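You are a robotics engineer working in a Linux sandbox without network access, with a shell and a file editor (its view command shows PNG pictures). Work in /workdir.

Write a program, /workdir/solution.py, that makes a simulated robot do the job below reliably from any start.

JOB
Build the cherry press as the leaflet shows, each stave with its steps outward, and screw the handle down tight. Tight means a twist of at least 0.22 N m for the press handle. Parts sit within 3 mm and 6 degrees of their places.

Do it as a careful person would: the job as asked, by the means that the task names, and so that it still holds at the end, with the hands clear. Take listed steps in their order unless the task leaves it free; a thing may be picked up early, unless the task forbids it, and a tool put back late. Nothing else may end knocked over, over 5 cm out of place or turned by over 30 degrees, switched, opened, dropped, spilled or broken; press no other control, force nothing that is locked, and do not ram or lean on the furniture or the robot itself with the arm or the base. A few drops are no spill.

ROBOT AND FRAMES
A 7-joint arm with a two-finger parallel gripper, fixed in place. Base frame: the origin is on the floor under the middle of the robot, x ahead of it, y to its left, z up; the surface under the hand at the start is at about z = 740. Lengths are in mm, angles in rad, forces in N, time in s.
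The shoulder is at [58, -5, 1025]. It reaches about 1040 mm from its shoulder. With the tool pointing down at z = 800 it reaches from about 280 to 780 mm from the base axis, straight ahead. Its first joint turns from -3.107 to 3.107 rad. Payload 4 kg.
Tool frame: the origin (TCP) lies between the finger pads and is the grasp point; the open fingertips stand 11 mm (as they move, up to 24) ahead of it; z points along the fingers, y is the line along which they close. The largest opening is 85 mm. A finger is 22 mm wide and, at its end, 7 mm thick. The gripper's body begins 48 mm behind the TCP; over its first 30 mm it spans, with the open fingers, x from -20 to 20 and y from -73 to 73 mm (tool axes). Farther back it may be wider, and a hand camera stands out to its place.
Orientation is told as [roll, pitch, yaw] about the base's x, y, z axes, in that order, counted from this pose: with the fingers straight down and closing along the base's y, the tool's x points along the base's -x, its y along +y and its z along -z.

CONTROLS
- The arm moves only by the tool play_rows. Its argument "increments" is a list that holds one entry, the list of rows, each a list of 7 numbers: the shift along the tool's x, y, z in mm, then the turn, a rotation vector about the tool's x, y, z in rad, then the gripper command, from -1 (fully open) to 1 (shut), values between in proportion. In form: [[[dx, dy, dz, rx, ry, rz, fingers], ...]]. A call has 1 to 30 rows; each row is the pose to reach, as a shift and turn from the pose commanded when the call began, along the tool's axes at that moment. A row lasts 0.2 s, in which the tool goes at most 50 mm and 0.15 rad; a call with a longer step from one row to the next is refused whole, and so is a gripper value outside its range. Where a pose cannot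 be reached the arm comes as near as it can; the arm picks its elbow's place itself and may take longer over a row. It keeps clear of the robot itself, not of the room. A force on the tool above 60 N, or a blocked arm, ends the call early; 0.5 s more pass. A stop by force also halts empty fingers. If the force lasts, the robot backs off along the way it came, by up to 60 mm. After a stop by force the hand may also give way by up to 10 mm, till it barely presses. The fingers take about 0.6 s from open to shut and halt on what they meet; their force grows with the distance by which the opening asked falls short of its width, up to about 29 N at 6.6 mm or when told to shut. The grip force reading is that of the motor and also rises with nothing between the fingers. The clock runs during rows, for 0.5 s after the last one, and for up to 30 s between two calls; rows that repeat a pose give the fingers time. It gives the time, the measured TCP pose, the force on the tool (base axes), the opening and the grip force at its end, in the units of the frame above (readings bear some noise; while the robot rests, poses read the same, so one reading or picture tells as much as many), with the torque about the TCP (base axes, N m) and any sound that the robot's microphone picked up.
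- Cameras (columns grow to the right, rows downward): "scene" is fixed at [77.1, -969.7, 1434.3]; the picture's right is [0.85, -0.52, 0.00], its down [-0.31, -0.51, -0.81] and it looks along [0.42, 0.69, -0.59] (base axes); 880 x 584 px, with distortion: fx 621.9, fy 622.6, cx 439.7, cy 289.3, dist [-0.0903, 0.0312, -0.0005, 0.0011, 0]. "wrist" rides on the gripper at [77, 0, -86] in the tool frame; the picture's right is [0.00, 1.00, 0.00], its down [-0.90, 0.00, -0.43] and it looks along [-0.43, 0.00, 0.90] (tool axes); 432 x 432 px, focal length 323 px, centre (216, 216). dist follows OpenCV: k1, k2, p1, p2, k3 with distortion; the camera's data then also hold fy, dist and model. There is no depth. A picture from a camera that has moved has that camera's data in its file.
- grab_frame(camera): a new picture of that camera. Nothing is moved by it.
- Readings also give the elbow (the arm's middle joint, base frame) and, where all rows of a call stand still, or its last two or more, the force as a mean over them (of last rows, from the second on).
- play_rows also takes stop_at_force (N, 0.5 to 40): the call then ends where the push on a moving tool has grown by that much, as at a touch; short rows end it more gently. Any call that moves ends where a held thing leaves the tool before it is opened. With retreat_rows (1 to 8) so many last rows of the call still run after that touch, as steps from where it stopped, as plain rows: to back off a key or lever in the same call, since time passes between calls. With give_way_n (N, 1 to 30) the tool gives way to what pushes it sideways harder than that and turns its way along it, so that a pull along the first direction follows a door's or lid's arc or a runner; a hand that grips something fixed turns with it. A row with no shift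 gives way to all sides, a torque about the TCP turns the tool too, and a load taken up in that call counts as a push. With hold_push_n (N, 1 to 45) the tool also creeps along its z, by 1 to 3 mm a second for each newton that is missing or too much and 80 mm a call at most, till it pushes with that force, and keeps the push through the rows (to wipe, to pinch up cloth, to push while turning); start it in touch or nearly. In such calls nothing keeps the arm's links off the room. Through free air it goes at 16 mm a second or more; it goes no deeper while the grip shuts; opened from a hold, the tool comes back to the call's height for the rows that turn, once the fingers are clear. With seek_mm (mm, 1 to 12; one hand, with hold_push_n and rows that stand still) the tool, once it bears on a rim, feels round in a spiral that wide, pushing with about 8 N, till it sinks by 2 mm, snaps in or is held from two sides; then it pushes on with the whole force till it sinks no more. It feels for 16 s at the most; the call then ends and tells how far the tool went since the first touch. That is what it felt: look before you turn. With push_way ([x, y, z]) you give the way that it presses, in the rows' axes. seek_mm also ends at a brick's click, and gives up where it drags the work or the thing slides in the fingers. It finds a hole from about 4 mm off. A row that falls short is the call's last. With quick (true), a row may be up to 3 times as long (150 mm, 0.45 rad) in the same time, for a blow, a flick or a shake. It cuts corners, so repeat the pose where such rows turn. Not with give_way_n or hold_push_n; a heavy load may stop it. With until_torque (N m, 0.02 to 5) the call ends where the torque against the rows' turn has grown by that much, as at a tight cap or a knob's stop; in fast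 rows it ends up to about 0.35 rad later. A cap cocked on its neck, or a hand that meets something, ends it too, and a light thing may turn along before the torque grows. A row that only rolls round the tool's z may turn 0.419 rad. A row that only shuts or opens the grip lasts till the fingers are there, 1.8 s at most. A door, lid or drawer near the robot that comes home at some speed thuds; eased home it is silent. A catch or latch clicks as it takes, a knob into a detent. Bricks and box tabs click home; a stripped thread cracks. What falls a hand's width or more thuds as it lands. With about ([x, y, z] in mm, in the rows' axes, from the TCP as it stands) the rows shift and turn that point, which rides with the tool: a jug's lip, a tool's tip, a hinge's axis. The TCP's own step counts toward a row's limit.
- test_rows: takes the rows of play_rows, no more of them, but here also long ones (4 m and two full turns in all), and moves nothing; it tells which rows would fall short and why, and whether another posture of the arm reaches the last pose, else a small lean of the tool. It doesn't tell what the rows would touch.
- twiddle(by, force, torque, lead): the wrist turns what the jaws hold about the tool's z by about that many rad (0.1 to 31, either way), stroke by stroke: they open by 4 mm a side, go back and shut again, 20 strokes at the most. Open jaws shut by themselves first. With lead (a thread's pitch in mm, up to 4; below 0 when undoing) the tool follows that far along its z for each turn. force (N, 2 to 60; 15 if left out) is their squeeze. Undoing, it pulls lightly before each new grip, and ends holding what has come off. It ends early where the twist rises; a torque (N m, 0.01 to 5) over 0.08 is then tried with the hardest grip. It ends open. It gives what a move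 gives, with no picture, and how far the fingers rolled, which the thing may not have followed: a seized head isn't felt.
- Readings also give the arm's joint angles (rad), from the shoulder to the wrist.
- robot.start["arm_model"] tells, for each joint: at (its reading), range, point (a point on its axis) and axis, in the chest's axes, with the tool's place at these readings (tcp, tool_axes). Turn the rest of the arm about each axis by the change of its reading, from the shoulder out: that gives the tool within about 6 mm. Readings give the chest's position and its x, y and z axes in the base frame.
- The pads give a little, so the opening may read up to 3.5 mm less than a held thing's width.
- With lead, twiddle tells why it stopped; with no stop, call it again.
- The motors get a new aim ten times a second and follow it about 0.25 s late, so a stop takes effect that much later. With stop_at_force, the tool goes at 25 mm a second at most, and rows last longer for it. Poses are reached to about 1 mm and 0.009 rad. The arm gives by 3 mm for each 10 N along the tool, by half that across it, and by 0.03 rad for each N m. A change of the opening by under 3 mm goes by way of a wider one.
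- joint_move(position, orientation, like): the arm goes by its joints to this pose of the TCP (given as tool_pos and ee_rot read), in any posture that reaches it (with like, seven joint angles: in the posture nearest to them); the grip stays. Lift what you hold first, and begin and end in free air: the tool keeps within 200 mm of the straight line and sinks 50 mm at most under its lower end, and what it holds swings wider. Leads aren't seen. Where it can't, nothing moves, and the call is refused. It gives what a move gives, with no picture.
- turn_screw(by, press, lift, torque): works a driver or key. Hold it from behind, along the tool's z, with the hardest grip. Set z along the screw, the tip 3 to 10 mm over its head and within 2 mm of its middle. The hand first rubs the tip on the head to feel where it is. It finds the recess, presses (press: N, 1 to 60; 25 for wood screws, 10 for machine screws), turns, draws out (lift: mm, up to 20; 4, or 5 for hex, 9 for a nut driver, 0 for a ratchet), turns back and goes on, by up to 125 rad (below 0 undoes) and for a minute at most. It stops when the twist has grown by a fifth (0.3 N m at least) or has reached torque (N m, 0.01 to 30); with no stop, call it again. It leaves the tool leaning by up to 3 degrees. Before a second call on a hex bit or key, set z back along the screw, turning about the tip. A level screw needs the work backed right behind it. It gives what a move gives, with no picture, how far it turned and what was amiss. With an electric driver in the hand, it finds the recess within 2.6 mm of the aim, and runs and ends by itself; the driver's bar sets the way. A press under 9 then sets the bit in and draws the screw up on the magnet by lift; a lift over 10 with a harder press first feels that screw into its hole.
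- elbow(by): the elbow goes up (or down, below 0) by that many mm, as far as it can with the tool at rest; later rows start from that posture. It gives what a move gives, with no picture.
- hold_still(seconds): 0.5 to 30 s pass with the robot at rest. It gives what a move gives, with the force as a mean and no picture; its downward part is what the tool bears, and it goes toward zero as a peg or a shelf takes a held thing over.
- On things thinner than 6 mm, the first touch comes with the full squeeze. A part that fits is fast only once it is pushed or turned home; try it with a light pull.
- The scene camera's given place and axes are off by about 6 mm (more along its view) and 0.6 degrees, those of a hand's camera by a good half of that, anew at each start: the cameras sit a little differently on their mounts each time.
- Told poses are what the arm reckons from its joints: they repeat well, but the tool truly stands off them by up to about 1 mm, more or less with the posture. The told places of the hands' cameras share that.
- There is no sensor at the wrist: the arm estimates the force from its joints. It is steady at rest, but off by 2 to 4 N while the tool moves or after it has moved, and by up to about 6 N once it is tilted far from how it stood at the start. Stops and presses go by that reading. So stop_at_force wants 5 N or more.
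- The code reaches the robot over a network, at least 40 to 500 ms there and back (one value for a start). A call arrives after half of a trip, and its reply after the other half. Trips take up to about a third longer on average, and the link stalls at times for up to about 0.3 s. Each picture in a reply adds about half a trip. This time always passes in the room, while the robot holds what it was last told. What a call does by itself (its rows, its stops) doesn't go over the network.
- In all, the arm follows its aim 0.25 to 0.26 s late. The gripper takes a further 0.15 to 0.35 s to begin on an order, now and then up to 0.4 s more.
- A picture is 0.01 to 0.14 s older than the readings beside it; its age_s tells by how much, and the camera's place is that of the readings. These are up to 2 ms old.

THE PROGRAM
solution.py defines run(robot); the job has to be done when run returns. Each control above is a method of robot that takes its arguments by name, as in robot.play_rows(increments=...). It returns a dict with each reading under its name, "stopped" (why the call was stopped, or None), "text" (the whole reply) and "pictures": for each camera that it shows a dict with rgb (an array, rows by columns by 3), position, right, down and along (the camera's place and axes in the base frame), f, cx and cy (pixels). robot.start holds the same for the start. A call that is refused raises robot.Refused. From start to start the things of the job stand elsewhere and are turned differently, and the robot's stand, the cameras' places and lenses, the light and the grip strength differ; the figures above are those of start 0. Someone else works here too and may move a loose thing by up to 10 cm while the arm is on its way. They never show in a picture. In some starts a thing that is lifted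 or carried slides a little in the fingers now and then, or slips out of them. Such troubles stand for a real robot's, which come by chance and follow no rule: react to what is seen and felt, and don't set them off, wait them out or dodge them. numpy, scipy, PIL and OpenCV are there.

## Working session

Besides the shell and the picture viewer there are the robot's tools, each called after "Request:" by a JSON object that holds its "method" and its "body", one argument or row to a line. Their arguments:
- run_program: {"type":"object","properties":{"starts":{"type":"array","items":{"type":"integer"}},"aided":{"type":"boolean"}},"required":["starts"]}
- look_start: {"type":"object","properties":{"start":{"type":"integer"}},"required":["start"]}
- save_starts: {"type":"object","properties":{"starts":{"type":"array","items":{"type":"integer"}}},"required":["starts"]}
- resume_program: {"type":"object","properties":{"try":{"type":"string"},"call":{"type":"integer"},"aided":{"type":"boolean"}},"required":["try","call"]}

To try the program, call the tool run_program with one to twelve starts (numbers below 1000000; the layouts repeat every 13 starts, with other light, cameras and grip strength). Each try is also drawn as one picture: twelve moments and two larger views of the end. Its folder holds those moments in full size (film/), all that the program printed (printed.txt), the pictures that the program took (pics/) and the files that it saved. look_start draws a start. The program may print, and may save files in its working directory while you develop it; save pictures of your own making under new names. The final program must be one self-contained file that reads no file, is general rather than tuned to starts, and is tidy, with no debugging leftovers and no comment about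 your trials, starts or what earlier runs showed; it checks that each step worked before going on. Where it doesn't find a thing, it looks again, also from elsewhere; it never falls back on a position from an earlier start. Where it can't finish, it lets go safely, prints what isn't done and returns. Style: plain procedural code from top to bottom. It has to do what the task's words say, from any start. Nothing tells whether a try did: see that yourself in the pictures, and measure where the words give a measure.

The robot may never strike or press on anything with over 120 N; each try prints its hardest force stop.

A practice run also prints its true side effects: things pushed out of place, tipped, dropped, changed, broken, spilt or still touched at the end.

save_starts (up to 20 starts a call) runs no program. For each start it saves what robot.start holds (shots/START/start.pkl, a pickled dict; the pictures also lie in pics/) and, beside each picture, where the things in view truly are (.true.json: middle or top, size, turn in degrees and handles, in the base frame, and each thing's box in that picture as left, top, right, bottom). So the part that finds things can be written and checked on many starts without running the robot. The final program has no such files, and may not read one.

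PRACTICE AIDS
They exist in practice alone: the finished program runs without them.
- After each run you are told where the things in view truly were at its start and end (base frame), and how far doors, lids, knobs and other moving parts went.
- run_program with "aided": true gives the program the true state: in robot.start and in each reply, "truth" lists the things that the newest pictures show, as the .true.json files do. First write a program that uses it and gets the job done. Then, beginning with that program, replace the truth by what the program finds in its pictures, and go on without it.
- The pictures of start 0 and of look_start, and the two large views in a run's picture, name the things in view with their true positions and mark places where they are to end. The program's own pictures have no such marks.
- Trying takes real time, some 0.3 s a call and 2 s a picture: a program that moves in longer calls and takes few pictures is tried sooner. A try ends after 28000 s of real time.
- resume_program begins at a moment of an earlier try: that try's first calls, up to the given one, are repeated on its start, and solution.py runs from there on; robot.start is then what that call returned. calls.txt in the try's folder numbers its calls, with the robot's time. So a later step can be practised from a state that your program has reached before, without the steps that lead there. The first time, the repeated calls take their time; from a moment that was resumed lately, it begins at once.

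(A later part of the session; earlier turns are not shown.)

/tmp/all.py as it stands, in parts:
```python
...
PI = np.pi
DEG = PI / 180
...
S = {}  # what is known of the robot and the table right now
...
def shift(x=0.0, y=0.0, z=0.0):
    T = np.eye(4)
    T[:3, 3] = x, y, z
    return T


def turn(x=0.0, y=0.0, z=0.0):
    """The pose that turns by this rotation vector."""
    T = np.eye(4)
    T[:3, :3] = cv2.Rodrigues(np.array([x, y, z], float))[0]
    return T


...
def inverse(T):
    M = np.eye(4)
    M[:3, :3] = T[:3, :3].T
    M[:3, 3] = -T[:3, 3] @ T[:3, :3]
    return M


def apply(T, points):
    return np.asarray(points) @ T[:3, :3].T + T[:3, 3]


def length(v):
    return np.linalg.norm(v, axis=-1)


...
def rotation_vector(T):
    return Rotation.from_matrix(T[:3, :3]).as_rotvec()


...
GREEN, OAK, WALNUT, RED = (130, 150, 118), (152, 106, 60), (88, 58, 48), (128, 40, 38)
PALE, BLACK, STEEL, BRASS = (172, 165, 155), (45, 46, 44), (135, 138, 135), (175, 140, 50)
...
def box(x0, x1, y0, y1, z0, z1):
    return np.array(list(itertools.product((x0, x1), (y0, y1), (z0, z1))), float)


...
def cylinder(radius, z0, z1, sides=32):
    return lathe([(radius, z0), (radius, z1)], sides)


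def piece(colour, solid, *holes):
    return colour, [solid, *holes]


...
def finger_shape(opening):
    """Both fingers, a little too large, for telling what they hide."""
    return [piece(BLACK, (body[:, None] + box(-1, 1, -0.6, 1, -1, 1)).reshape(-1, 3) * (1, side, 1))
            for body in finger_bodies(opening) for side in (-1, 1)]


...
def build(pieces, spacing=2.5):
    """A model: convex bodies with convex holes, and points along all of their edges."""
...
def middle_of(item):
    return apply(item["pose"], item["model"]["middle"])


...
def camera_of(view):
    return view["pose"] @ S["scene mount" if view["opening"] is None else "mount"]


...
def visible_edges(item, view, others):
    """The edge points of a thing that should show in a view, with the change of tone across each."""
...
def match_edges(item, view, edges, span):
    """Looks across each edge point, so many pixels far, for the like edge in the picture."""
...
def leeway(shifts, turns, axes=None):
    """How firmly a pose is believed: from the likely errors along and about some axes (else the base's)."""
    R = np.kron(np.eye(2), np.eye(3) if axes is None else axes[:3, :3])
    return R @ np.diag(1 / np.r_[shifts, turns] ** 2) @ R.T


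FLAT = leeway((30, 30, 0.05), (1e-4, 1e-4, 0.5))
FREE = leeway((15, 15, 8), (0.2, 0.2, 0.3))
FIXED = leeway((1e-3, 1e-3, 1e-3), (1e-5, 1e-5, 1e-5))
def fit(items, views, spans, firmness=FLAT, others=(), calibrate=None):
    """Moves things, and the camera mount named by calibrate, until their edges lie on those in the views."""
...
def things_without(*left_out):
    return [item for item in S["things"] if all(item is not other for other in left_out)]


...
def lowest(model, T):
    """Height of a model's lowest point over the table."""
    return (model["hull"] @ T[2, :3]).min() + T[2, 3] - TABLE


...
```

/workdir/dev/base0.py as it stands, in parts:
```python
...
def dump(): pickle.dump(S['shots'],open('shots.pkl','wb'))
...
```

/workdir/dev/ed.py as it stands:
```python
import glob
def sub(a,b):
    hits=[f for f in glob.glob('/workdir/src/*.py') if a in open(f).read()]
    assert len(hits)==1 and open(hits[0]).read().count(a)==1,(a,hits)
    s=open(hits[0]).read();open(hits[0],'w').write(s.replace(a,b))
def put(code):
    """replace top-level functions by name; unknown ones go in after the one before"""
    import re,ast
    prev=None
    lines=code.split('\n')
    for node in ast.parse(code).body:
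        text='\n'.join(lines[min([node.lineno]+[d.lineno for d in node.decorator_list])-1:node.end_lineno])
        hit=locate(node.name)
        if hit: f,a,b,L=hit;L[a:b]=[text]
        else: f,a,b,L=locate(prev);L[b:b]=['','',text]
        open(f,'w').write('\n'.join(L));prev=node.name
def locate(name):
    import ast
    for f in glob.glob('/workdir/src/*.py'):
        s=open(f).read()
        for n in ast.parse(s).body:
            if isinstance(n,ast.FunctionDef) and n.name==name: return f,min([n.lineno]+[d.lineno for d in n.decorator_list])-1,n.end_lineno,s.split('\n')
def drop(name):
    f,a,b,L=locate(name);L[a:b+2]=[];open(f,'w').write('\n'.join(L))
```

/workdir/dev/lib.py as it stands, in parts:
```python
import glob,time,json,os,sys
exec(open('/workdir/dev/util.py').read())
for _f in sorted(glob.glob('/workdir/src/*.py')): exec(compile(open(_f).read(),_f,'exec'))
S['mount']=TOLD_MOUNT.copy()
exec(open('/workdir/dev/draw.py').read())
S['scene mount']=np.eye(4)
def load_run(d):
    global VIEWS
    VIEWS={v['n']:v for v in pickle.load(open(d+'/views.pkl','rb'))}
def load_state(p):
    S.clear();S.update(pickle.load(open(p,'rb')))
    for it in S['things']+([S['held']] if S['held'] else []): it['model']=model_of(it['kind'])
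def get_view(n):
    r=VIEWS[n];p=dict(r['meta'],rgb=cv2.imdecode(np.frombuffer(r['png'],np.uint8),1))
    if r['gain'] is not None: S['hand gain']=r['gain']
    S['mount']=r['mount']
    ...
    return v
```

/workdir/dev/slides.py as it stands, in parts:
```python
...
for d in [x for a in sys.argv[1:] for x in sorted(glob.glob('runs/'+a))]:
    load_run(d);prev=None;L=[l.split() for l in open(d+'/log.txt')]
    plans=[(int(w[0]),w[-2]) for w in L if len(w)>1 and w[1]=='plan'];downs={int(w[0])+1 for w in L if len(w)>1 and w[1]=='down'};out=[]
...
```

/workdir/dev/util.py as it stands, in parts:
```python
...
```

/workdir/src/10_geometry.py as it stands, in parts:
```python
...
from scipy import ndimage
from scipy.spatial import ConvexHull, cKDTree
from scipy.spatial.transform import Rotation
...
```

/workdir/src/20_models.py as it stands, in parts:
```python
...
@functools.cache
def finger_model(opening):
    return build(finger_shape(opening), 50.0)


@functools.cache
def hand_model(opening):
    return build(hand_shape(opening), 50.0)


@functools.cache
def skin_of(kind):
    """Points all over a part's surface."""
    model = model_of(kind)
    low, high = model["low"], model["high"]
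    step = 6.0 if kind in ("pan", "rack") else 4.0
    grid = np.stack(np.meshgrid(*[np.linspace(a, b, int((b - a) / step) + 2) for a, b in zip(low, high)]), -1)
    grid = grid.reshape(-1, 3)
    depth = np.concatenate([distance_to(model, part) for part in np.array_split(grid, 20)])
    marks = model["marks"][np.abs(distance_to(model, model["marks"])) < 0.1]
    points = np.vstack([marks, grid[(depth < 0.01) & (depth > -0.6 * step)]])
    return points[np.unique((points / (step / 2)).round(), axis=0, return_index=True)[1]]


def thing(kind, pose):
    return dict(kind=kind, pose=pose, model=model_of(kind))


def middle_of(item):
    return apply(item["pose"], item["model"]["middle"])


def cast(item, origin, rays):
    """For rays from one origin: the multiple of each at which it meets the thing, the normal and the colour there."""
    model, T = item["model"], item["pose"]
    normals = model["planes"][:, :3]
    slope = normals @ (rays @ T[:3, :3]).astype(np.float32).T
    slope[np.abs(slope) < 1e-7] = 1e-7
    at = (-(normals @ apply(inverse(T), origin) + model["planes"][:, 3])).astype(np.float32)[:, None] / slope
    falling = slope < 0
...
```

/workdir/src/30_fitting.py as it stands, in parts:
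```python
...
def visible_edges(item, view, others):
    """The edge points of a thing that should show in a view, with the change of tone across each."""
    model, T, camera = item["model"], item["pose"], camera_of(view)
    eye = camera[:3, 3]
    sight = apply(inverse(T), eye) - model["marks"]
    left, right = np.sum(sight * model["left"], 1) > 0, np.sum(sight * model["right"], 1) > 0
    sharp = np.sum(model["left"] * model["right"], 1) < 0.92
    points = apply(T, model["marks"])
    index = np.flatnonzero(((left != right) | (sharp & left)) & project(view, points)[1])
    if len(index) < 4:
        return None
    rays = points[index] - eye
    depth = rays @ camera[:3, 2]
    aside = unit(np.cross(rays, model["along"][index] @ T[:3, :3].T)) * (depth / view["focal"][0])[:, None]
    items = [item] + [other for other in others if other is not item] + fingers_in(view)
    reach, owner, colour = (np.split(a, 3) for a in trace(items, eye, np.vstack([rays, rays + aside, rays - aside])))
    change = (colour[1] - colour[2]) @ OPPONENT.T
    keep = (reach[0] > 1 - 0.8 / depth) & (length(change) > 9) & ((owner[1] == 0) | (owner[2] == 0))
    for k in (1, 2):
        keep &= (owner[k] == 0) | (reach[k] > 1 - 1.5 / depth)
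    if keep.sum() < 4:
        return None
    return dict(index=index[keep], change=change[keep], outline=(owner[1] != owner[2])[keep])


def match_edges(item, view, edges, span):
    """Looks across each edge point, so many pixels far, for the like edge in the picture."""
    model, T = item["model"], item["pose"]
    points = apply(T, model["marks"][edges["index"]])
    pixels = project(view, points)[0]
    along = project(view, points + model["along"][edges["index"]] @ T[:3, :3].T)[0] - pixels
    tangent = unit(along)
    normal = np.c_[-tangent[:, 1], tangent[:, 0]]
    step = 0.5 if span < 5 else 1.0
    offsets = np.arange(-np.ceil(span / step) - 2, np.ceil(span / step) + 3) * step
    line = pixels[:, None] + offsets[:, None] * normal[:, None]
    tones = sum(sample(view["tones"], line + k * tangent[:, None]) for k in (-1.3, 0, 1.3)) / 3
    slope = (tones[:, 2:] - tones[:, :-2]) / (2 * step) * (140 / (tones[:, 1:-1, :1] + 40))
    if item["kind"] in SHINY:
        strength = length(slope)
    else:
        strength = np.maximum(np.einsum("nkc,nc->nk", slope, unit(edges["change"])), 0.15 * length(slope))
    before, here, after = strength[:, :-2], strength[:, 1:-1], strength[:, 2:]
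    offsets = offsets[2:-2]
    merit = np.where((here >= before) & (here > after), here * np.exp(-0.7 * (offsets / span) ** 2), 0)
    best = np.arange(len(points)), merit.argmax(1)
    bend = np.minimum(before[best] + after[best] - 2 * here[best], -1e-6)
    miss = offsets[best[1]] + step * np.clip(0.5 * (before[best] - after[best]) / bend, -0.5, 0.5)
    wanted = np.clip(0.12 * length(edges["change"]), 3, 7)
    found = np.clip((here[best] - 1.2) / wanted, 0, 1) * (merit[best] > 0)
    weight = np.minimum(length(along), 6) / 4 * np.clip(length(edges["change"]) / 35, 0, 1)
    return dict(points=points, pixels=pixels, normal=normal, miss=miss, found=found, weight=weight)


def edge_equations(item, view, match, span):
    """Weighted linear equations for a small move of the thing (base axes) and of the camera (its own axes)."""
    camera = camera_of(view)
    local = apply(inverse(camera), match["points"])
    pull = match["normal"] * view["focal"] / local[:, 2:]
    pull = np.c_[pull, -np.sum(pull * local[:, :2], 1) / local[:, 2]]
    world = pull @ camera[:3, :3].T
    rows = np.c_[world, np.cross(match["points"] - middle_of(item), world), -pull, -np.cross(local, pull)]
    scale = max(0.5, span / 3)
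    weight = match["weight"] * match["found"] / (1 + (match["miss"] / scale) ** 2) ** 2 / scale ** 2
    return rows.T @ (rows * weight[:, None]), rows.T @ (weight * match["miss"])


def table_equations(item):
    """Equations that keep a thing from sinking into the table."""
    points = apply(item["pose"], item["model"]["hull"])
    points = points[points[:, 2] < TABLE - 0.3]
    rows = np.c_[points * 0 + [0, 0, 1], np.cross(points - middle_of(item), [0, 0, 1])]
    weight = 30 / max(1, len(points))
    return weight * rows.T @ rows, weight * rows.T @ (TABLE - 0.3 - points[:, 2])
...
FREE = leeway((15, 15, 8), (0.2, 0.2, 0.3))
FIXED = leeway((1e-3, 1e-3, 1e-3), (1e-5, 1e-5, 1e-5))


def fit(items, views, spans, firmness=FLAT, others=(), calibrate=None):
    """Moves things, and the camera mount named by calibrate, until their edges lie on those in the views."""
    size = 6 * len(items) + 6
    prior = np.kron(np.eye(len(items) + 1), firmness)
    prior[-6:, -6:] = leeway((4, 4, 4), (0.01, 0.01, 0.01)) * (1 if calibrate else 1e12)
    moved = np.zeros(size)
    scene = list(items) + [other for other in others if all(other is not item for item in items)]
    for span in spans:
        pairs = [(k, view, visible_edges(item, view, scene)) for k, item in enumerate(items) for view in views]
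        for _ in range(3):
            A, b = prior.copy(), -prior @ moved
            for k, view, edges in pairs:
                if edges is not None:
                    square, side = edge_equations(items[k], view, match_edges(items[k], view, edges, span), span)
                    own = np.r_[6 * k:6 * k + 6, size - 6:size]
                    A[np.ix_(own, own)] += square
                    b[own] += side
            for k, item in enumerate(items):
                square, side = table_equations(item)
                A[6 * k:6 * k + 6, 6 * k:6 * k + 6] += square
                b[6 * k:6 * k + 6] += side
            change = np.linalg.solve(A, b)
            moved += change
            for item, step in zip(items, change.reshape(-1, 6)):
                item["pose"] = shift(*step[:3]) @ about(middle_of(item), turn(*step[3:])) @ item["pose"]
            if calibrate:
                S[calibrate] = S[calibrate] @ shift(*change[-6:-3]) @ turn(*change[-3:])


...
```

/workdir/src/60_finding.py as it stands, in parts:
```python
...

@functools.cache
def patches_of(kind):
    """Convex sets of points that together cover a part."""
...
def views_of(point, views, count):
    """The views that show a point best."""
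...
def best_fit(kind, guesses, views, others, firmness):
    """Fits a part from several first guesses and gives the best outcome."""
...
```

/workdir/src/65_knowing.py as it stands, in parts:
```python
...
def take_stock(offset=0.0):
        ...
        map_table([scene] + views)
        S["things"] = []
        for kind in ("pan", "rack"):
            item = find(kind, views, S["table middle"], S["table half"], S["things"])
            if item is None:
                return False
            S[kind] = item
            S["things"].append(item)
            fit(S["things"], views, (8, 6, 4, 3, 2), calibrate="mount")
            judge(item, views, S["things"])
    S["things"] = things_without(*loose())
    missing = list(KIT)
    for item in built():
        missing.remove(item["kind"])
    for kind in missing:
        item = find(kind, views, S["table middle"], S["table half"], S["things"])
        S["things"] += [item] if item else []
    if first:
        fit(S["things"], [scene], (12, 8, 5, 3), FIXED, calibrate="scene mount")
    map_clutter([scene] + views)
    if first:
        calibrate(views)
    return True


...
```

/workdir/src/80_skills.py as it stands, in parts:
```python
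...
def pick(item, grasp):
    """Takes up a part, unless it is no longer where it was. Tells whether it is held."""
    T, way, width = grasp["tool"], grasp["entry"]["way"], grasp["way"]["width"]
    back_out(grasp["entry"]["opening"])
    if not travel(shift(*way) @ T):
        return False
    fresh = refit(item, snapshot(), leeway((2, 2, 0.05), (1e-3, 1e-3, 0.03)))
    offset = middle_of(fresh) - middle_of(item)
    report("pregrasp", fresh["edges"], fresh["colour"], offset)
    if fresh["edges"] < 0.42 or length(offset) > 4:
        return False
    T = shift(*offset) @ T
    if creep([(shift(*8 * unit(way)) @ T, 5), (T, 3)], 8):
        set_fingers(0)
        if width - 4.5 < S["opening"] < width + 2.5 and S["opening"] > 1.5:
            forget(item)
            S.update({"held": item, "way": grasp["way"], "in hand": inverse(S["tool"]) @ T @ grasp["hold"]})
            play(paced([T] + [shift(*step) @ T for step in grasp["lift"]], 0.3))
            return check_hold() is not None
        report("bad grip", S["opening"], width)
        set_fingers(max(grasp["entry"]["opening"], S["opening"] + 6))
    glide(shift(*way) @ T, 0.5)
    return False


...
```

```bash
cd /workdir && cat > /tmp/e5.py <<'EOF'
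exec(open('/workdir/dev/ed.py').read())
put('''
def finger_model(opening):
    return build(finger_shape(opening), 50.0)


def fingertip_model():
    """The rounded ends of the open pads, as a picture shows them."""
    a = np.linspace(0, PI / 2, 6)
    outline = zip(np.r_[7.9 + 2.2 * np.cos(a), 10.1], np.r_[8 + 2.2 * np.sin(a), -20])
    pad = np.vstack([box(-x, x, 42.5, 51, z, z) for x, z in outline])
    model = build([piece(BLACK, pad * (1, side, 1)) for side in (-1, 1)], 1.0)
    shown = (model["marks"][:, 2] > -12) & (np.abs(model["marks"][:, 1]) < 48)
    return model | {key: model[key][shown] for key in ("marks", "along", "left", "right")}


def fingers_in(view):
    """The fingers in a view, and what they carried past."""
    if view["opening"] is None or view.get("of fingers"):
        return []
    return [dict(kind="hand", pose=view["pose"], model=finger_model(round(view["opening"])))] + view.get("carried", [])


def calibrate(views):
    """Finds the hand camera's true mount, and the way the pan is turned, from views with the hand turned every way.

    The fingertips count too: they are what all the views have in common.
    """
    pan, aloft = S["pan"], shift(z=2000)
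    close = look_around(apply(pan["pose"], cylinder(70, 60, 80, 8)), 270, (27, 27, 14, 40, 27), [pan], twist=6)
    common = views[0] | {"tones": np.median([view["tones"] for view in close + views], 0), "pose": aloft, "of fingers": True}
    sure = [item for item in S["things"] if item["edges"] > 0.7 and abs(lowest(item["model"], item["pose"])) < 0.2]
    sure = [pan] + [item for item in sure if item["kind"] in ("rack", "wide hoop", "block", "plunger")]
    fit(sure, close + views, (5, 3), FLAT, S["things"], "mount")
    turns = [pan["pose"] @ turn(z=angle * DEG) for angle in range(0, 360, 15)]
    pan.update(best_fit("pan", turns, close[2:] + views_of(middle_of(pan), views, 1), things_without(pan), FLAT))
    tips = dict(kind="hand", pose=aloft, model=fingertip_model(), firmness=FIXED)
    fit(sure + [tips], close + views + 8 * [common], (7, 3, 2, 2), FLAT, S["things"], "mount")
''')
sub('def finger_model(opening):','@functools.cache\ndef finger_model(opening):')
sub('''    prior = np.kron(np.eye(len(items) + 1), firmness)
    prior[-6:, -6:] = leeway((4, 4, 4), (0.01, 0.01, 0.01)) * (1 if calibrate else 1e12)
''','''    prior = block_diag(*[item.get("firmness", firmness) for item in items], MOUNT_LEEWAY if mount else FIXED * 1e4)
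''')
sub('others=(), calibrate=None):\n    """Moves things, and the camera mount named by calibrate,','others=(), mount=None):\n    """Moves things, and the camera mount if one is named,')
sub('''            if calibrate:
                S[calibrate] = S[calibrate] @''','''            if mount:
                S[mount] = S[mount] @''')
sub('calibrate="mount"','mount="mount"');sub('calibrate="scene mount"','mount="scene mount"')
sub('FIXED = leeway((1e-3, 1e-3, 1e-3), (1e-5, 1e-5, 1e-5))\n','FIXED = leeway((1e-3, 1e-3, 1e-3), (1e-5, 1e-5, 1e-5))\nMOUNT_LEEWAY = leeway((4, 4, 4), (0.01, 0.01, 0.01))\n')
sub('from scipy.spatial import ConvexHull','from scipy.linalg import block_diag\nfrom scipy.spatial import ConvexHull')
EOF
cp -r src /tmp/src_016; python3 /tmp/e5.py; cat > /tmp/f.py <<'EOF'
exec(open('/workdir/dev/lib.py').read())
np.set_printoptions(precision=2,suppress=True,linewidth=160)
M={}
for d in sorted(glob.glob('runs/016_*')):
    load_run(d);st=sorted(glob.glob(d+'/state_*'))[0];load_state(st);m=S['mount']
    V=[get_view(n) for n in sorted(VIEWS)[1:] if n<=int(st[-8:-4])];m0=S['mount'];p0=S['pan']['pose']
    look_around=lambda *a,**k:V[-5:]
    calibrate(V[:-5]);M[d]=S['mount']
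    print(d[5:],'pre',m0[:3,3]-m[:3,3],'new',S['mount'][:3,3]-m[:3,3],rotation_vector(S['mount']@inverse(m))/DEG,S['pan']['pose'][:2,3]-p0[:2,3])
pickle.dump(M,open('/tmp/mounts.pkl','wb'))
EOF
python3 /tmp/f.py
```

```text
016_start104 pre [ 1.98 -0.7   0.3 ] new [ 0.23 -0.31  0.26] [-0.05 -0.05 -0.01] [-0.01 -0.01]
016_start105 pre [ 0.8  -0.44 -0.21] new [ 0.1  -0.24  0.02] [-0.03 -0.01 -0.  ] [ 0.03 -0.01]
016_start106 pre [ 0.64 -0.55 -0.37] new [-0.15 -0.33 -0.04] [-0.04  0.03 -0.01] [0.03 0.04]
016_start107 pre [ 0.68 -0.14 -0.48] new [-0.09 -0.16 -0.21] [-0.02  0.03 -0.01] [ 0.01 -0.  ]
016_start108 pre [ 1.21  1.04 -0.28] new [-0.27  0.06  0.06] [0.01 0.04 0.  ] [-0.    0.02]
016_start109 pre [1.46 1.26 0.39] new [0.4  0.31 0.27] [ 0.04 -0.08  0.01] [-0.04  0.03]
016_start110 pre [ 0.88 -1.26 -0.1 ] new [-0.24 -0.32  0.18] [-0.04  0.03 -0.02] [0.03 0.05]
016_start111 pre [ 0.28  0.49 -0.34] new [-0.16  0.3  -0.21] [0.05 0.03 0.01] [-0.02  0.  ]
016_start112 pre [ 0.81 -0.42 -0.02] new [-0.36 -0.13  0.12] [-0.02  0.05 -0.01] [0.06 0.03]
016_start113 pre [ 1.23 -1.15 -0.09] new [0.13 0.15 0.14] [ 0.02 -0.02  0.01] [-0.    0.02]
016_start114 pre [ 0.92  0.   -0.22] new [-0.08  0.25 -0.2 ] [0.04 0.02 0.01] [-0.    0.03]
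016_start115 pre [ 0.1  -0.73 -0.56] new [-0.12 -0.36 -0.2 ] [-0.06  0.03 -0.01] [ 0.   -0.03]
```

```bash
cd /workdir && cat > /tmp/e6.py <<'EOF'
exec(open('/workdir/dev/ed.py').read())
sub('8 * [common]','20 * [common]')
sub('outline=(owner[1] != owner[2])[keep])','outward=(1.0 * (owner[2] == 0) - (owner[1] == 0))[keep])')
sub('return dict(points=points, pixels=pixels, normal=normal, miss=miss, found=found, weight=weight)','return dict(edges, points=points, pixels=pixels, normal=normal, miss=miss, found=found, weight=weight)')
put('''
def edge_equations(item, view, match, span):
    """Weighted linear equations for a small move of the thing (base axes) and of the camera (its own axes).

    Blur and glare make an outline fatter or thinner all round, so that is left out of them.
    """
    camera = camera_of(view)
    local = apply(inverse(camera), match["points"])
    pull = match["normal"] * view["focal"] / local[:, 2:]
    pull = np.c_[pull, -np.sum(pull * local[:, :2], 1) / local[:, 2]]
    world = pull @ camera[:3, :3].T
    rows = np.c_[world, np.cross(match["points"] - middle_of(item), world), -pull, -np.cross(local, pull),
                 match["miss"], match["outward"]]
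    scale = max(0.5, span / 3)
    weight = match["weight"] * match["found"] / (1 + (match["miss"] / scale) ** 2) ** 2 / scale ** 2
    square = rows.T @ (rows * weight[:, None])
    square -= np.outer(square[-1], square[-1]) / (square[-1, -1] + 6)
    return square[:12, :12], square[:12, 12]
''')
EOF
python3 /tmp/e6.py; cat > /tmp/g.py <<'EOF'
exec(open('/workdir/dev/lib.py').read())
np.set_printoptions(precision=2,suppress=True,linewidth=160)
M=pickle.load(open('/tmp/mounts.pkl','rb'));C=[]
for d in sorted(glob.glob('runs/016_*'))[int(sys.argv[1])::2]:
    load_run(d);L=[l.split() for l in open(d+'/log.txt')];ns=sorted(VIEWS);cnt={}
    for i,w in enumerate(L):
        if len(w)>3 and w[1:3]==['plan','stave'] and float(w[3][1:])>.8 and int(w[0]) in VIEWS and cnt.setdefault('p',0)<5:
            k=ns.index(int(w[0]));vs=[get_view(n) for n in ns[k-1:k+1]];th=get_view(ns[k+1])['things']
            import re;c=np.array(re.search(r'at\[(.*?)\]',' '.join(w))[1].split(),float);it=min(th,key=lambda t:length(middle_of(t)-c))
            C.append((M[d],vs,it['pose'],[t for t in th if t is not it and length(middle_of(t)-c)<130],FREE));cnt['p']+=1
        if len(w)>3 and w[1]=='hold' and L[i-1][1]=='pregrasp' and float(w[2])>.55:
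            v=get_view(int(w[0]));key=round(v['opening']/10)
            if v['held']['kind']=='stave' and cnt.setdefault(key,0)<4: C.append((M[d],[v],v['held']['pose'],[],leeway((.3,.3,.3),(.004,.004,.004))));cnt[key]+=1
def shape(p):
    w,y0,t1,t2,t3,z1,z2,z3,z4,z5,tc,tw,ta,tb,z0,sag=p
    def sec(t,z):
        x=np.linspace(-w,w,7);f=t+sag*(np.sqrt((48+t)**2-x**2)-48-t);return np.c_[np.r_[x,-w,w],np.r_[f,y0,y0],np.full(9,z)]
    ten=np.vstack([box(-tw,tw,ta,tb,3,z1),box(-tw+2,tw-2,ta+2,tb-2,z0,5)])
    return build([piece(OAK,ten)]+[piece(OAK,np.vstack([sec(*s) for s in l])) for l in[[(t1,z1),(t1,z2)],[(t2,z2),(t2,z3)],[(t3,z3),(t3,z4),(tc,z5)]]])
def ev(p):
    m=shape(p);a=b=0
    for mount,vs,T,oth,f in C:
        S['mount']=mount;it=dict(kind='stave',pose=T,model=m);fit([it],vs,(4,2),f,oth)
        for v in vs:
            e=visible_edges(it,v,oth)
            if e is None: continue
            mt=match_edges(it,v,e,2.5);a+=np.sum(mt['weight']*mt['found']*np.exp(-(mt['miss']/1.0)**2));b+=mt['weight'].sum()
    return a/b
p=np.array([17,0,18,14,10,11,31,76,102.5,107,7.5,12,4,14,0,1.]);best=ev(p);print(len(C),best)
for step in(.5,.25,.15):
    for k in range(len(p)):
        for sg in(1,-1):
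            moved=False
            while True:
                q=p.copy();q[k]+=sg*step*(.4 if k==15 else 1);s=ev(q)
                if s<=best+.0004: break
                p,best,moved=q,s,True
            if moved: break
    print(p,best,flush=True)
EOF
export OMP_NUM_THREADS=1; python3 /tmp/f.py | head -1; (timeout 560 python3 /tmp/g.py 0 & timeout 560 python3 /tmp/g.py 1; wait)
```

```text
016_start104 pre [ 1.98 -0.7   0.3 ] new [ 0.86 -0.59  0.99] [-0.1  -0.18 -0.02] [-0.07 -0.03]
78 0.7583476654426254
[ 17.    0.5  18.   14.   10.   11.   31.   76.  102.  107.    8.   12.    4.   14.5   0.    1. ] 0.7733036411612277
78 0.8037452601466422
[ 17.    0.   17.5  14.   10.   11.   31.   76.  102.5 107.    7.5  12.    4.   14.    0.    1. ] 0.812484405142571
[ 17.     0.5   18.    14.    10.    11.    31.    76.   102.   107.     8.    12.     4.    14.25   0.     1.  ] 0.7745053655384962
[ 17.     0.    17.75  14.    10.    11.    31.    76.   102.5  107.     7.5   12.     4.    14.     0.     1.  ] 0.8140125870647518
[ 17.     0.15  17.75  14.    10.    11.    31.    76.   102.5  107.     7.5   12.     4.    14.     0.     1.  ] 0.8161492186828252
[ 17.     0.35  17.7   14.    10.    11.    31.    76.   102.   107.     8.    12.     4.    14.1    0.     1.  ] 0.7793787623307682
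```

```bash
cd /workdir && wc -l src/*.py && cat src/10_geometry.py src/20_models.py
```

```text
    97 src/10_geometry.py
   242 src/20_models.py
   212 src/30_fitting.py
   105 src/40_arm.py
   237 src/50_paths.py
   350 src/60_finding.py
   211 src/65_knowing.py
   300 src/70_grasps.py
    84 src/75_pushes.py
   255 src/80_skills.py
   121 src/90_main.py
  2214 total
"""Builds the cherry press as its leaflet shows and screws the handle down tight.

Every part is found by fitting a solid model of it to the edges in the hand camera's pictures.
Grasps and paths are searched for with a model of the arm and hand. A stave is picked up by its
width, stood in the rack, taken again by its top and pushed into the pan. Parts that lie badly are
first laid down at a better place. Poses are 4 x 4 matrices, lengths mm, angles rad.
"""
import functools
import itertools

import cv2
import numpy as np
from scipy import ndimage
from scipy.linalg import block_diag
from scipy.spatial import ConvexHull, cKDTree
from scipy.spatial.transform import Rotation

PI = np.pi
DEG = PI / 180
TABLE = 740.0

S = {}  # what is known of the robot and the table right now


# ---------------------------------------------------------------- poses

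def shift(x=0.0, y=0.0, z=0.0):
    T = np.eye(4)
    T[:3, 3] = x, y, z
    return T


def turn(x=0.0, y=0.0, z=0.0):
    """The pose that turns by this rotation vector."""
    T = np.eye(4)
    T[:3, :3] = cv2.Rodrigues(np.array([x, y, z], float))[0]
    return T


def frame(x, y, z, origin=(0, 0, 0)):
    T = np.eye(4)
    T[:3] = np.array([x, y, z, origin], float).T
    return T


def inverse(T):
    M = np.eye(4)
    M[:3, :3] = T[:3, :3].T
    M[:3, 3] = -T[:3, 3] @ T[:3, :3]
    return M


def apply(T, points):
    return np.asarray(points) @ T[:3, :3].T + T[:3, 3]


def length(v):
    return np.linalg.norm(v, axis=-1)


def unit(v):
    return np.asarray(v) / np.maximum(length(v), 1e-9)[..., None]


def wrap(angle):
    return (angle + PI) % (2 * PI) - PI


def rotation_vector(T):
    return Rotation.from_matrix(T[:3, :3]).as_rotvec()


def heading(v):
    return np.arctan2(v[1], v[0])


def tilt_of(T):
    return np.arccos(np.clip(T[2, 2], -1, 1))


def difference(A, B):
    """Distance and angle between two poses."""
    cosine = (np.sum(A[:3, :3] * B[:3, :3]) - 1) / 2
    return length(A[:3, 3] - B[:3, 3]), np.arccos(np.clip(cosine, -1, 1))


def between(A, B, count):
    """So many even steps from A to B, without A."""
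    D = inverse(A) @ B
    w = rotation_vector(D)
    return [A @ shift(*D[:3, 3] * k / count) @ turn(*w * k / count) for k in range(1, count + 1)]


def about(point, T):
    """The turn T, taken about a point."""
    return shift(*point) @ T @ shift(*-np.asarray(point))


# ---------------------------------------------------------------- solid models

GREEN, OAK, WALNUT, RED = (130, 150, 118), (152, 106, 60), (88, 58, 48), (128, 40, 38)
PALE, BLACK, STEEL, BRASS = (172, 165, 155), (45, 46, 44), (135, 138, 135), (175, 140, 50)
LIGHT_RED = (165, 70, 65)
BASKET = 48.0  # from the spindle's axis to the back of a stave
SPINDLE_TOP = 208.0
RACK_SLOTS = list(itertools.product((-55, 55), (-75, -25, 25, 75)))


def box(x0, x1, y0, y1, z0, z1):
    return np.array(list(itertools.product((x0, x1), (y0, y1), (z0, z1))), float)


def lathe(profile, sides=32):
    """Corners of a round body with this (radius, height) outline."""
    a = np.arange(sides) * 2 * PI / sides
    return np.vstack([np.c_[r * np.cos(a), r * np.sin(a), np.full(sides, z)] for r, z in profile])


def cylinder(radius, z0, z1, sides=32):
    return lathe([(radius, z0), (radius, z1)], sides)


def piece(colour, solid, *holes):
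    return colour, [solid, *holes]


def stave_section(thickness, z):
    x = np.linspace(-17, 17, 7)
    front = np.sqrt((BASKET + thickness) ** 2 - x ** 2) - BASKET
    return np.c_[np.r_[x, -17, 17], np.r_[front, 0, 0], np.full(9, z)]


def stave_shape():
    """x runs across it, y from its flat back to its steps, z from the tenon's tip to its top."""
    tenon = np.vstack([box(-12, 12, 4, 14, 3, 11), box(-10, 10, 6, 12, 0, 5)])
    levels = [[(18, 11), (18, 31)], [(14, 31), (14, 76)], [(10, 76), (10, 102.5), (7.5, 107)]]
    return [piece(OAK, tenon)] + [piece(OAK, np.vstack([stave_section(*s) for s in level])) for level in levels]


def pan_shape():
    """The origin is on the table under the spindle; the spout points along -y."""
    gutter = box(-10.6, 10.6, -121, -80, 50, 67)
    pieces = [piece(RED, lathe([(89.2, 43), (94, 66)], 48), lathe([(85.1, 50), (89, 66)], 48), gutter),
              piece(RED, box(-14, 14, -121, -86, 45.5, 64), gutter),
              piece(STEEL, lathe([(5.9, 50), (5.9, 205), (4.4, SPINDLE_TOP)], 20))]
    for k in range(8):
        T = turn(z=k * PI / 4) @ shift(y=57)
        pieces.append(piece(LIGHT_RED, apply(T, box(-16.1, 16.1, -8.8, 8.8, 50, 61.8)),
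                            apply(T, box(-12.5, 12.5, -5.55, 5.55, 50, 61.8))))
    for k in (1, 3, 5, 7):
        T = turn(z=k * PI / 4)
        pieces.append(piece(BLACK, apply(T @ shift(y=98), cylinder(14.5, 0, 5, 16))))
        pieces.append(piece(RED, apply(T, np.vstack([box(-8, 8, 89, 106, 4, 5), box(-8, 8, 66, 85, 43, 44)]))))
    return pieces


def rack_shape():
    slots = [box(-12.7, 12.7, -5.7, 5.7, 6, 17.8) + (x, y, 0) for x, y in RACK_SLOTS]
    return [piece(PALE, box(-85, 85, -105, 105, 0, 17.8), *slots)]


def hoop_shape(colour, radius):
    lugs = [piece(colour, box(radius - 1, radius + 24, -3.4, 3.4, 0, 15.6) * (side, 1, 1)) for side in (-1, 1)]
    return [piece(colour, cylinder(radius, 0, 16, 64), cylinder(radius - 3.3, 0, 16, 64))] + lugs


def plunger_shape():
    return [piece(OAK, cylinder(46, 0, 16, 48), cylinder(6.5, 0, 16, 20)),
            piece(OAK, cylinder(19, 16, 100), cylinder(6.5, 16, 100, 20))]


def handle_shape():
    bar = shift(z=24.3) @ turn(y=PI / 2)
    ball = lathe([(8 * np.sin(a), 8 * np.cos(a)) for a in np.linspace(0.2, PI - 0.2, 9)], 18)
    pieces = [piece(RED, cylinder(15, 0, 32), cylinder(6.2, 0, 32, 20))]
    for side in (-1, 1):
        pieces.append(piece(RED, apply(bar, cylinder(4.8, side * 14, side * 50, 18))))
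        pieces.append(piece(RED, ball + (side * 56, 0, 24.3)))
    return pieces


SHAPES = {"stave": stave_shape, "pan": pan_shape, "rack": rack_shape, "plunger": plunger_shape,
          "handle": handle_shape,
          "wide hoop": lambda: hoop_shape(BLACK, 66.5),
          "narrow hoop": lambda: hoop_shape(STEEL, 62.5),
          "block": lambda: [piece(WALNUT, box(-42, 42, -18, 18, 0, 16), cylinder(7, 0, 16, 20))],
          "collar": lambda: [piece(BRASS, cylinder(17, 0, 12), cylinder(7.5, 0, 12, 20))]}
SHINY = ("narrow hoop", "collar")


def fingertip(opening):
    """How far the fingertips stand ahead of the TCP."""
    return np.sqrt(57.5 ** 2 - (opening / 2 - 5.5) ** 2) - 33


def finger_bodies(opening):
    """Pad, finger, inner link and outer links on the tool's +y side."""
    half, tip = opening / 2, fingertip(opening)
    swing = 0.8 * (1 - opening / 85) - 0.13
    y, z = 30.6 + 31.8 * np.cos(swing), -83.5 + 31.8 * np.sin(swing)
    inner, outer = box(-1, 1, half + 2, half + 14, tip - 50, tip - 38), box(-1, 1, half + 20, half + 31, tip - 56, tip - 46)
    knuckle = np.vstack([inner, outer]) * (14, 1, 1)
    return [box(-11, 11, half, half + 7.5, tip - 37.5, tip),
            np.vstack([box(-8, 8, half + 5, half + 11, tip - 40, tip - 18), knuckle]),
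            np.vstack([inner * (20, 1, 1), box(-20, 20, 7, 21, -85, -71)]),
            np.vstack([knuckle, box(-14, 14, 8, 38, -90, -76), box(-14, 14, y - 9, y + 10, z - 8, z + 10)])]


def finger_shape(opening):
    """Both fingers, a little too large, for telling what they hide."""
    return [piece(BLACK, (body[:, None] + box(-1, 1, -0.6, 1, -1, 1)).reshape(-1, 3) * (1, side, 1))
            for body in finger_bodies(opening) for side in (-1, 1)]


def hand_shape(opening):
    """The fingers on the +y side, and the palm, wrist and cameras with some room around them."""
    rest = [box(-22, 22, -44, 44, -95, -63), lathe([(40, -84), (50, -105), (52, -330)], 12),
            np.vstack([box(56, 108, -20, 20, -120, -74), box(35, 70, -20, 20, -150, -120)]),
            box(30, 88, -54, 54, -182, -128), box(-64, -30, -24, 24, -142, -82)]
    return [piece(BLACK, body) for body in finger_bodies(opening) + rest]


def convex(points):
    """Planes of a convex body, and its edges with the normals of the faces on both sides."""
    hull = ConvexHull(points)
    planes, face = np.unique(hull.equations.round(5) + 0.0, axis=0, return_inverse=True)
    edges = []
    for i, (corners, neighbours) in enumerate(zip(hull.simplices, hull.neighbors)):
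        for k, j in enumerate(neighbours):
            if face[i] < face[j]:
                edges.append([points[corners[k - 1]], points[corners[k - 2]],
                              planes[face[i], :3], planes[face[j], :3]])
    return planes, np.array(edges)


def build(pieces, spacing=2.5):
    """A model: convex bodies with convex holes, and points along all of their edges."""
    planes, solids, holes, colours, edges, corners = [], [], [], [], [], []
    for colour, bodies in pieces:
        solids.append(len(planes))
        colours.append(colour)
        corners.append(bodies[0])
        for k, body in enumerate(bodies):
            faces, lines = convex(body)
            if k:
                holes.append((solids[-1], len(planes)))
                faces[:, 3] -= 0.02
                lines = lines[np.sum(lines[:, 2] * lines[:, 3], 1) < 0.92]
                lines[:, 3] = -lines[:, 2]
            planes.append(faces)
            edges.extend(lines)
    marks = []
    for a, b, left, right in edges:
        count = max(1, round(length(b - a) / spacing))
        marks += [[*a + (b - a) * (k + 0.5) / count, *(b - a) / count, *left, *right] for k in range(count)]
    marks, every = np.array(marks), np.vstack(corners)
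    middle = (every.min(0) + every.max(0)) / 2
    return dict(planes=np.vstack(planes).astype(np.float32), first=np.cumsum([0] + [len(p) for p in planes[:-1]]),
                solids=np.array(solids), holes=holes, colours=np.array(colours, float), corners=corners,
                marks=marks[:, :3], along=marks[:, 3:6], left=marks[:, 6:9], right=marks[:, 9:],
                hull=every[ConvexHull(every).vertices], low=every.min(0), high=every.max(0), middle=middle,
                radius=length(every - middle).max())


@functools.cache
def model_of(kind):
    return build(SHAPES[kind](), 4.0 if kind in ("pan", "rack") else 2.5)


@functools.cache
def finger_model(opening):
    return build(finger_shape(opening), 50.0)


def fingertip_model():
    """The rounded ends of the open pads, as a picture shows them."""
    a = np.linspace(0, PI / 2, 6)
    outline = zip(np.r_[7.9 + 2.2 * np.cos(a), 10.1], np.r_[8 + 2.2 * np.sin(a), -20])
    pad = np.vstack([box(-x, x, 42.5, 51, z, z) for x, z in outline])
    model = build([piece(BLACK, pad * (1, side, 1)) for side in (-1, 1)], 1.0)
    shown = (model["marks"][:, 2] > -12) & (np.abs(model["marks"][:, 1]) < 48)
    return model | {key: model[key][shown] for key in ("marks", "along", "left", "right")}


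@functools.cache
def hand_model(opening):
    return build(hand_shape(opening), 50.0)


@functools.cache
def skin_of(kind):
    """Points all over a part's surface."""
    model = model_of(kind)
    low, high = model["low"], model["high"]
    step = 6.0 if kind in ("pan", "rack") else 4.0
    grid = np.stack(np.meshgrid(*[np.linspace(a, b, int((b - a) / step) + 2) for a, b in zip(low, high)]), -1)
    grid = grid.reshape(-1, 3)
    depth = np.concatenate([distance_to(model, part) for part in np.array_split(grid, 20)])
    marks = model["marks"][np.abs(distance_to(model, model["marks"])) < 0.1]
    points = np.vstack([marks, grid[(depth < 0.01) & (depth > -0.6 * step)]])
    return points[np.unique((points / (step / 2)).round(), axis=0, return_index=True)[1]]


def thing(kind, pose):
    return dict(kind=kind, pose=pose, model=model_of(kind))


def middle_of(item):
    return apply(item["pose"], item["model"]["middle"])


def cast(item, origin, rays):
    """For rays from one origin: the multiple of each at which it meets the thing, the normal and the colour there."""
    model, T = item["model"], item["pose"]
    normals = model["planes"][:, :3]
    slope = normals @ (rays @ T[:3, :3]).astype(np.float32).T
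    slope[np.abs(slope) < 1e-7] = 1e-7
    at = (-(normals @ apply(inverse(T), origin) + model["planes"][:, 3])).astype(np.float32)[:, None] / slope
    falling = slope < 0
    enter = np.array([part.max(0) for part in np.split(np.where(falling, at, -np.inf), model["first"][1:])])
    leave = np.array([part.min(0) for part in np.split(np.where(falling, np.inf, at), model["first"][1:])])
    for solid, hole in model["holes"]:
        inside = (enter[hole] <= enter[solid]) & (enter[solid] < leave[hole])
        enter[solid, inside] = leave[hole, inside]
    enter = np.where((enter < leave) & (enter > 0), enter, np.inf)[model["solids"]]
    reach = enter.min(0)
    face = (at == reach).argmax(0)
    facing = -np.sign(slope[face, np.arange(len(rays))])
    return reach, (normals[face] * facing[:, None]) @ T[:3, :3].T, model["colours"][enter.argmin(0)]


def distance_to(model, points):
    """Distance of points from a model's surface, below zero inside; too small off its corners."""
    heights = model["planes"][:, :3] @ np.asarray(points, np.float32).T + model["planes"][:, 3:]
    body = np.array([part.max(0) for part in np.split(heights, model["first"][1:])])
    for solid, hole in model["holes"]:
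        body[solid] = np.maximum(body[solid], -body[hole])
    return body[model["solids"]].min(0)
```

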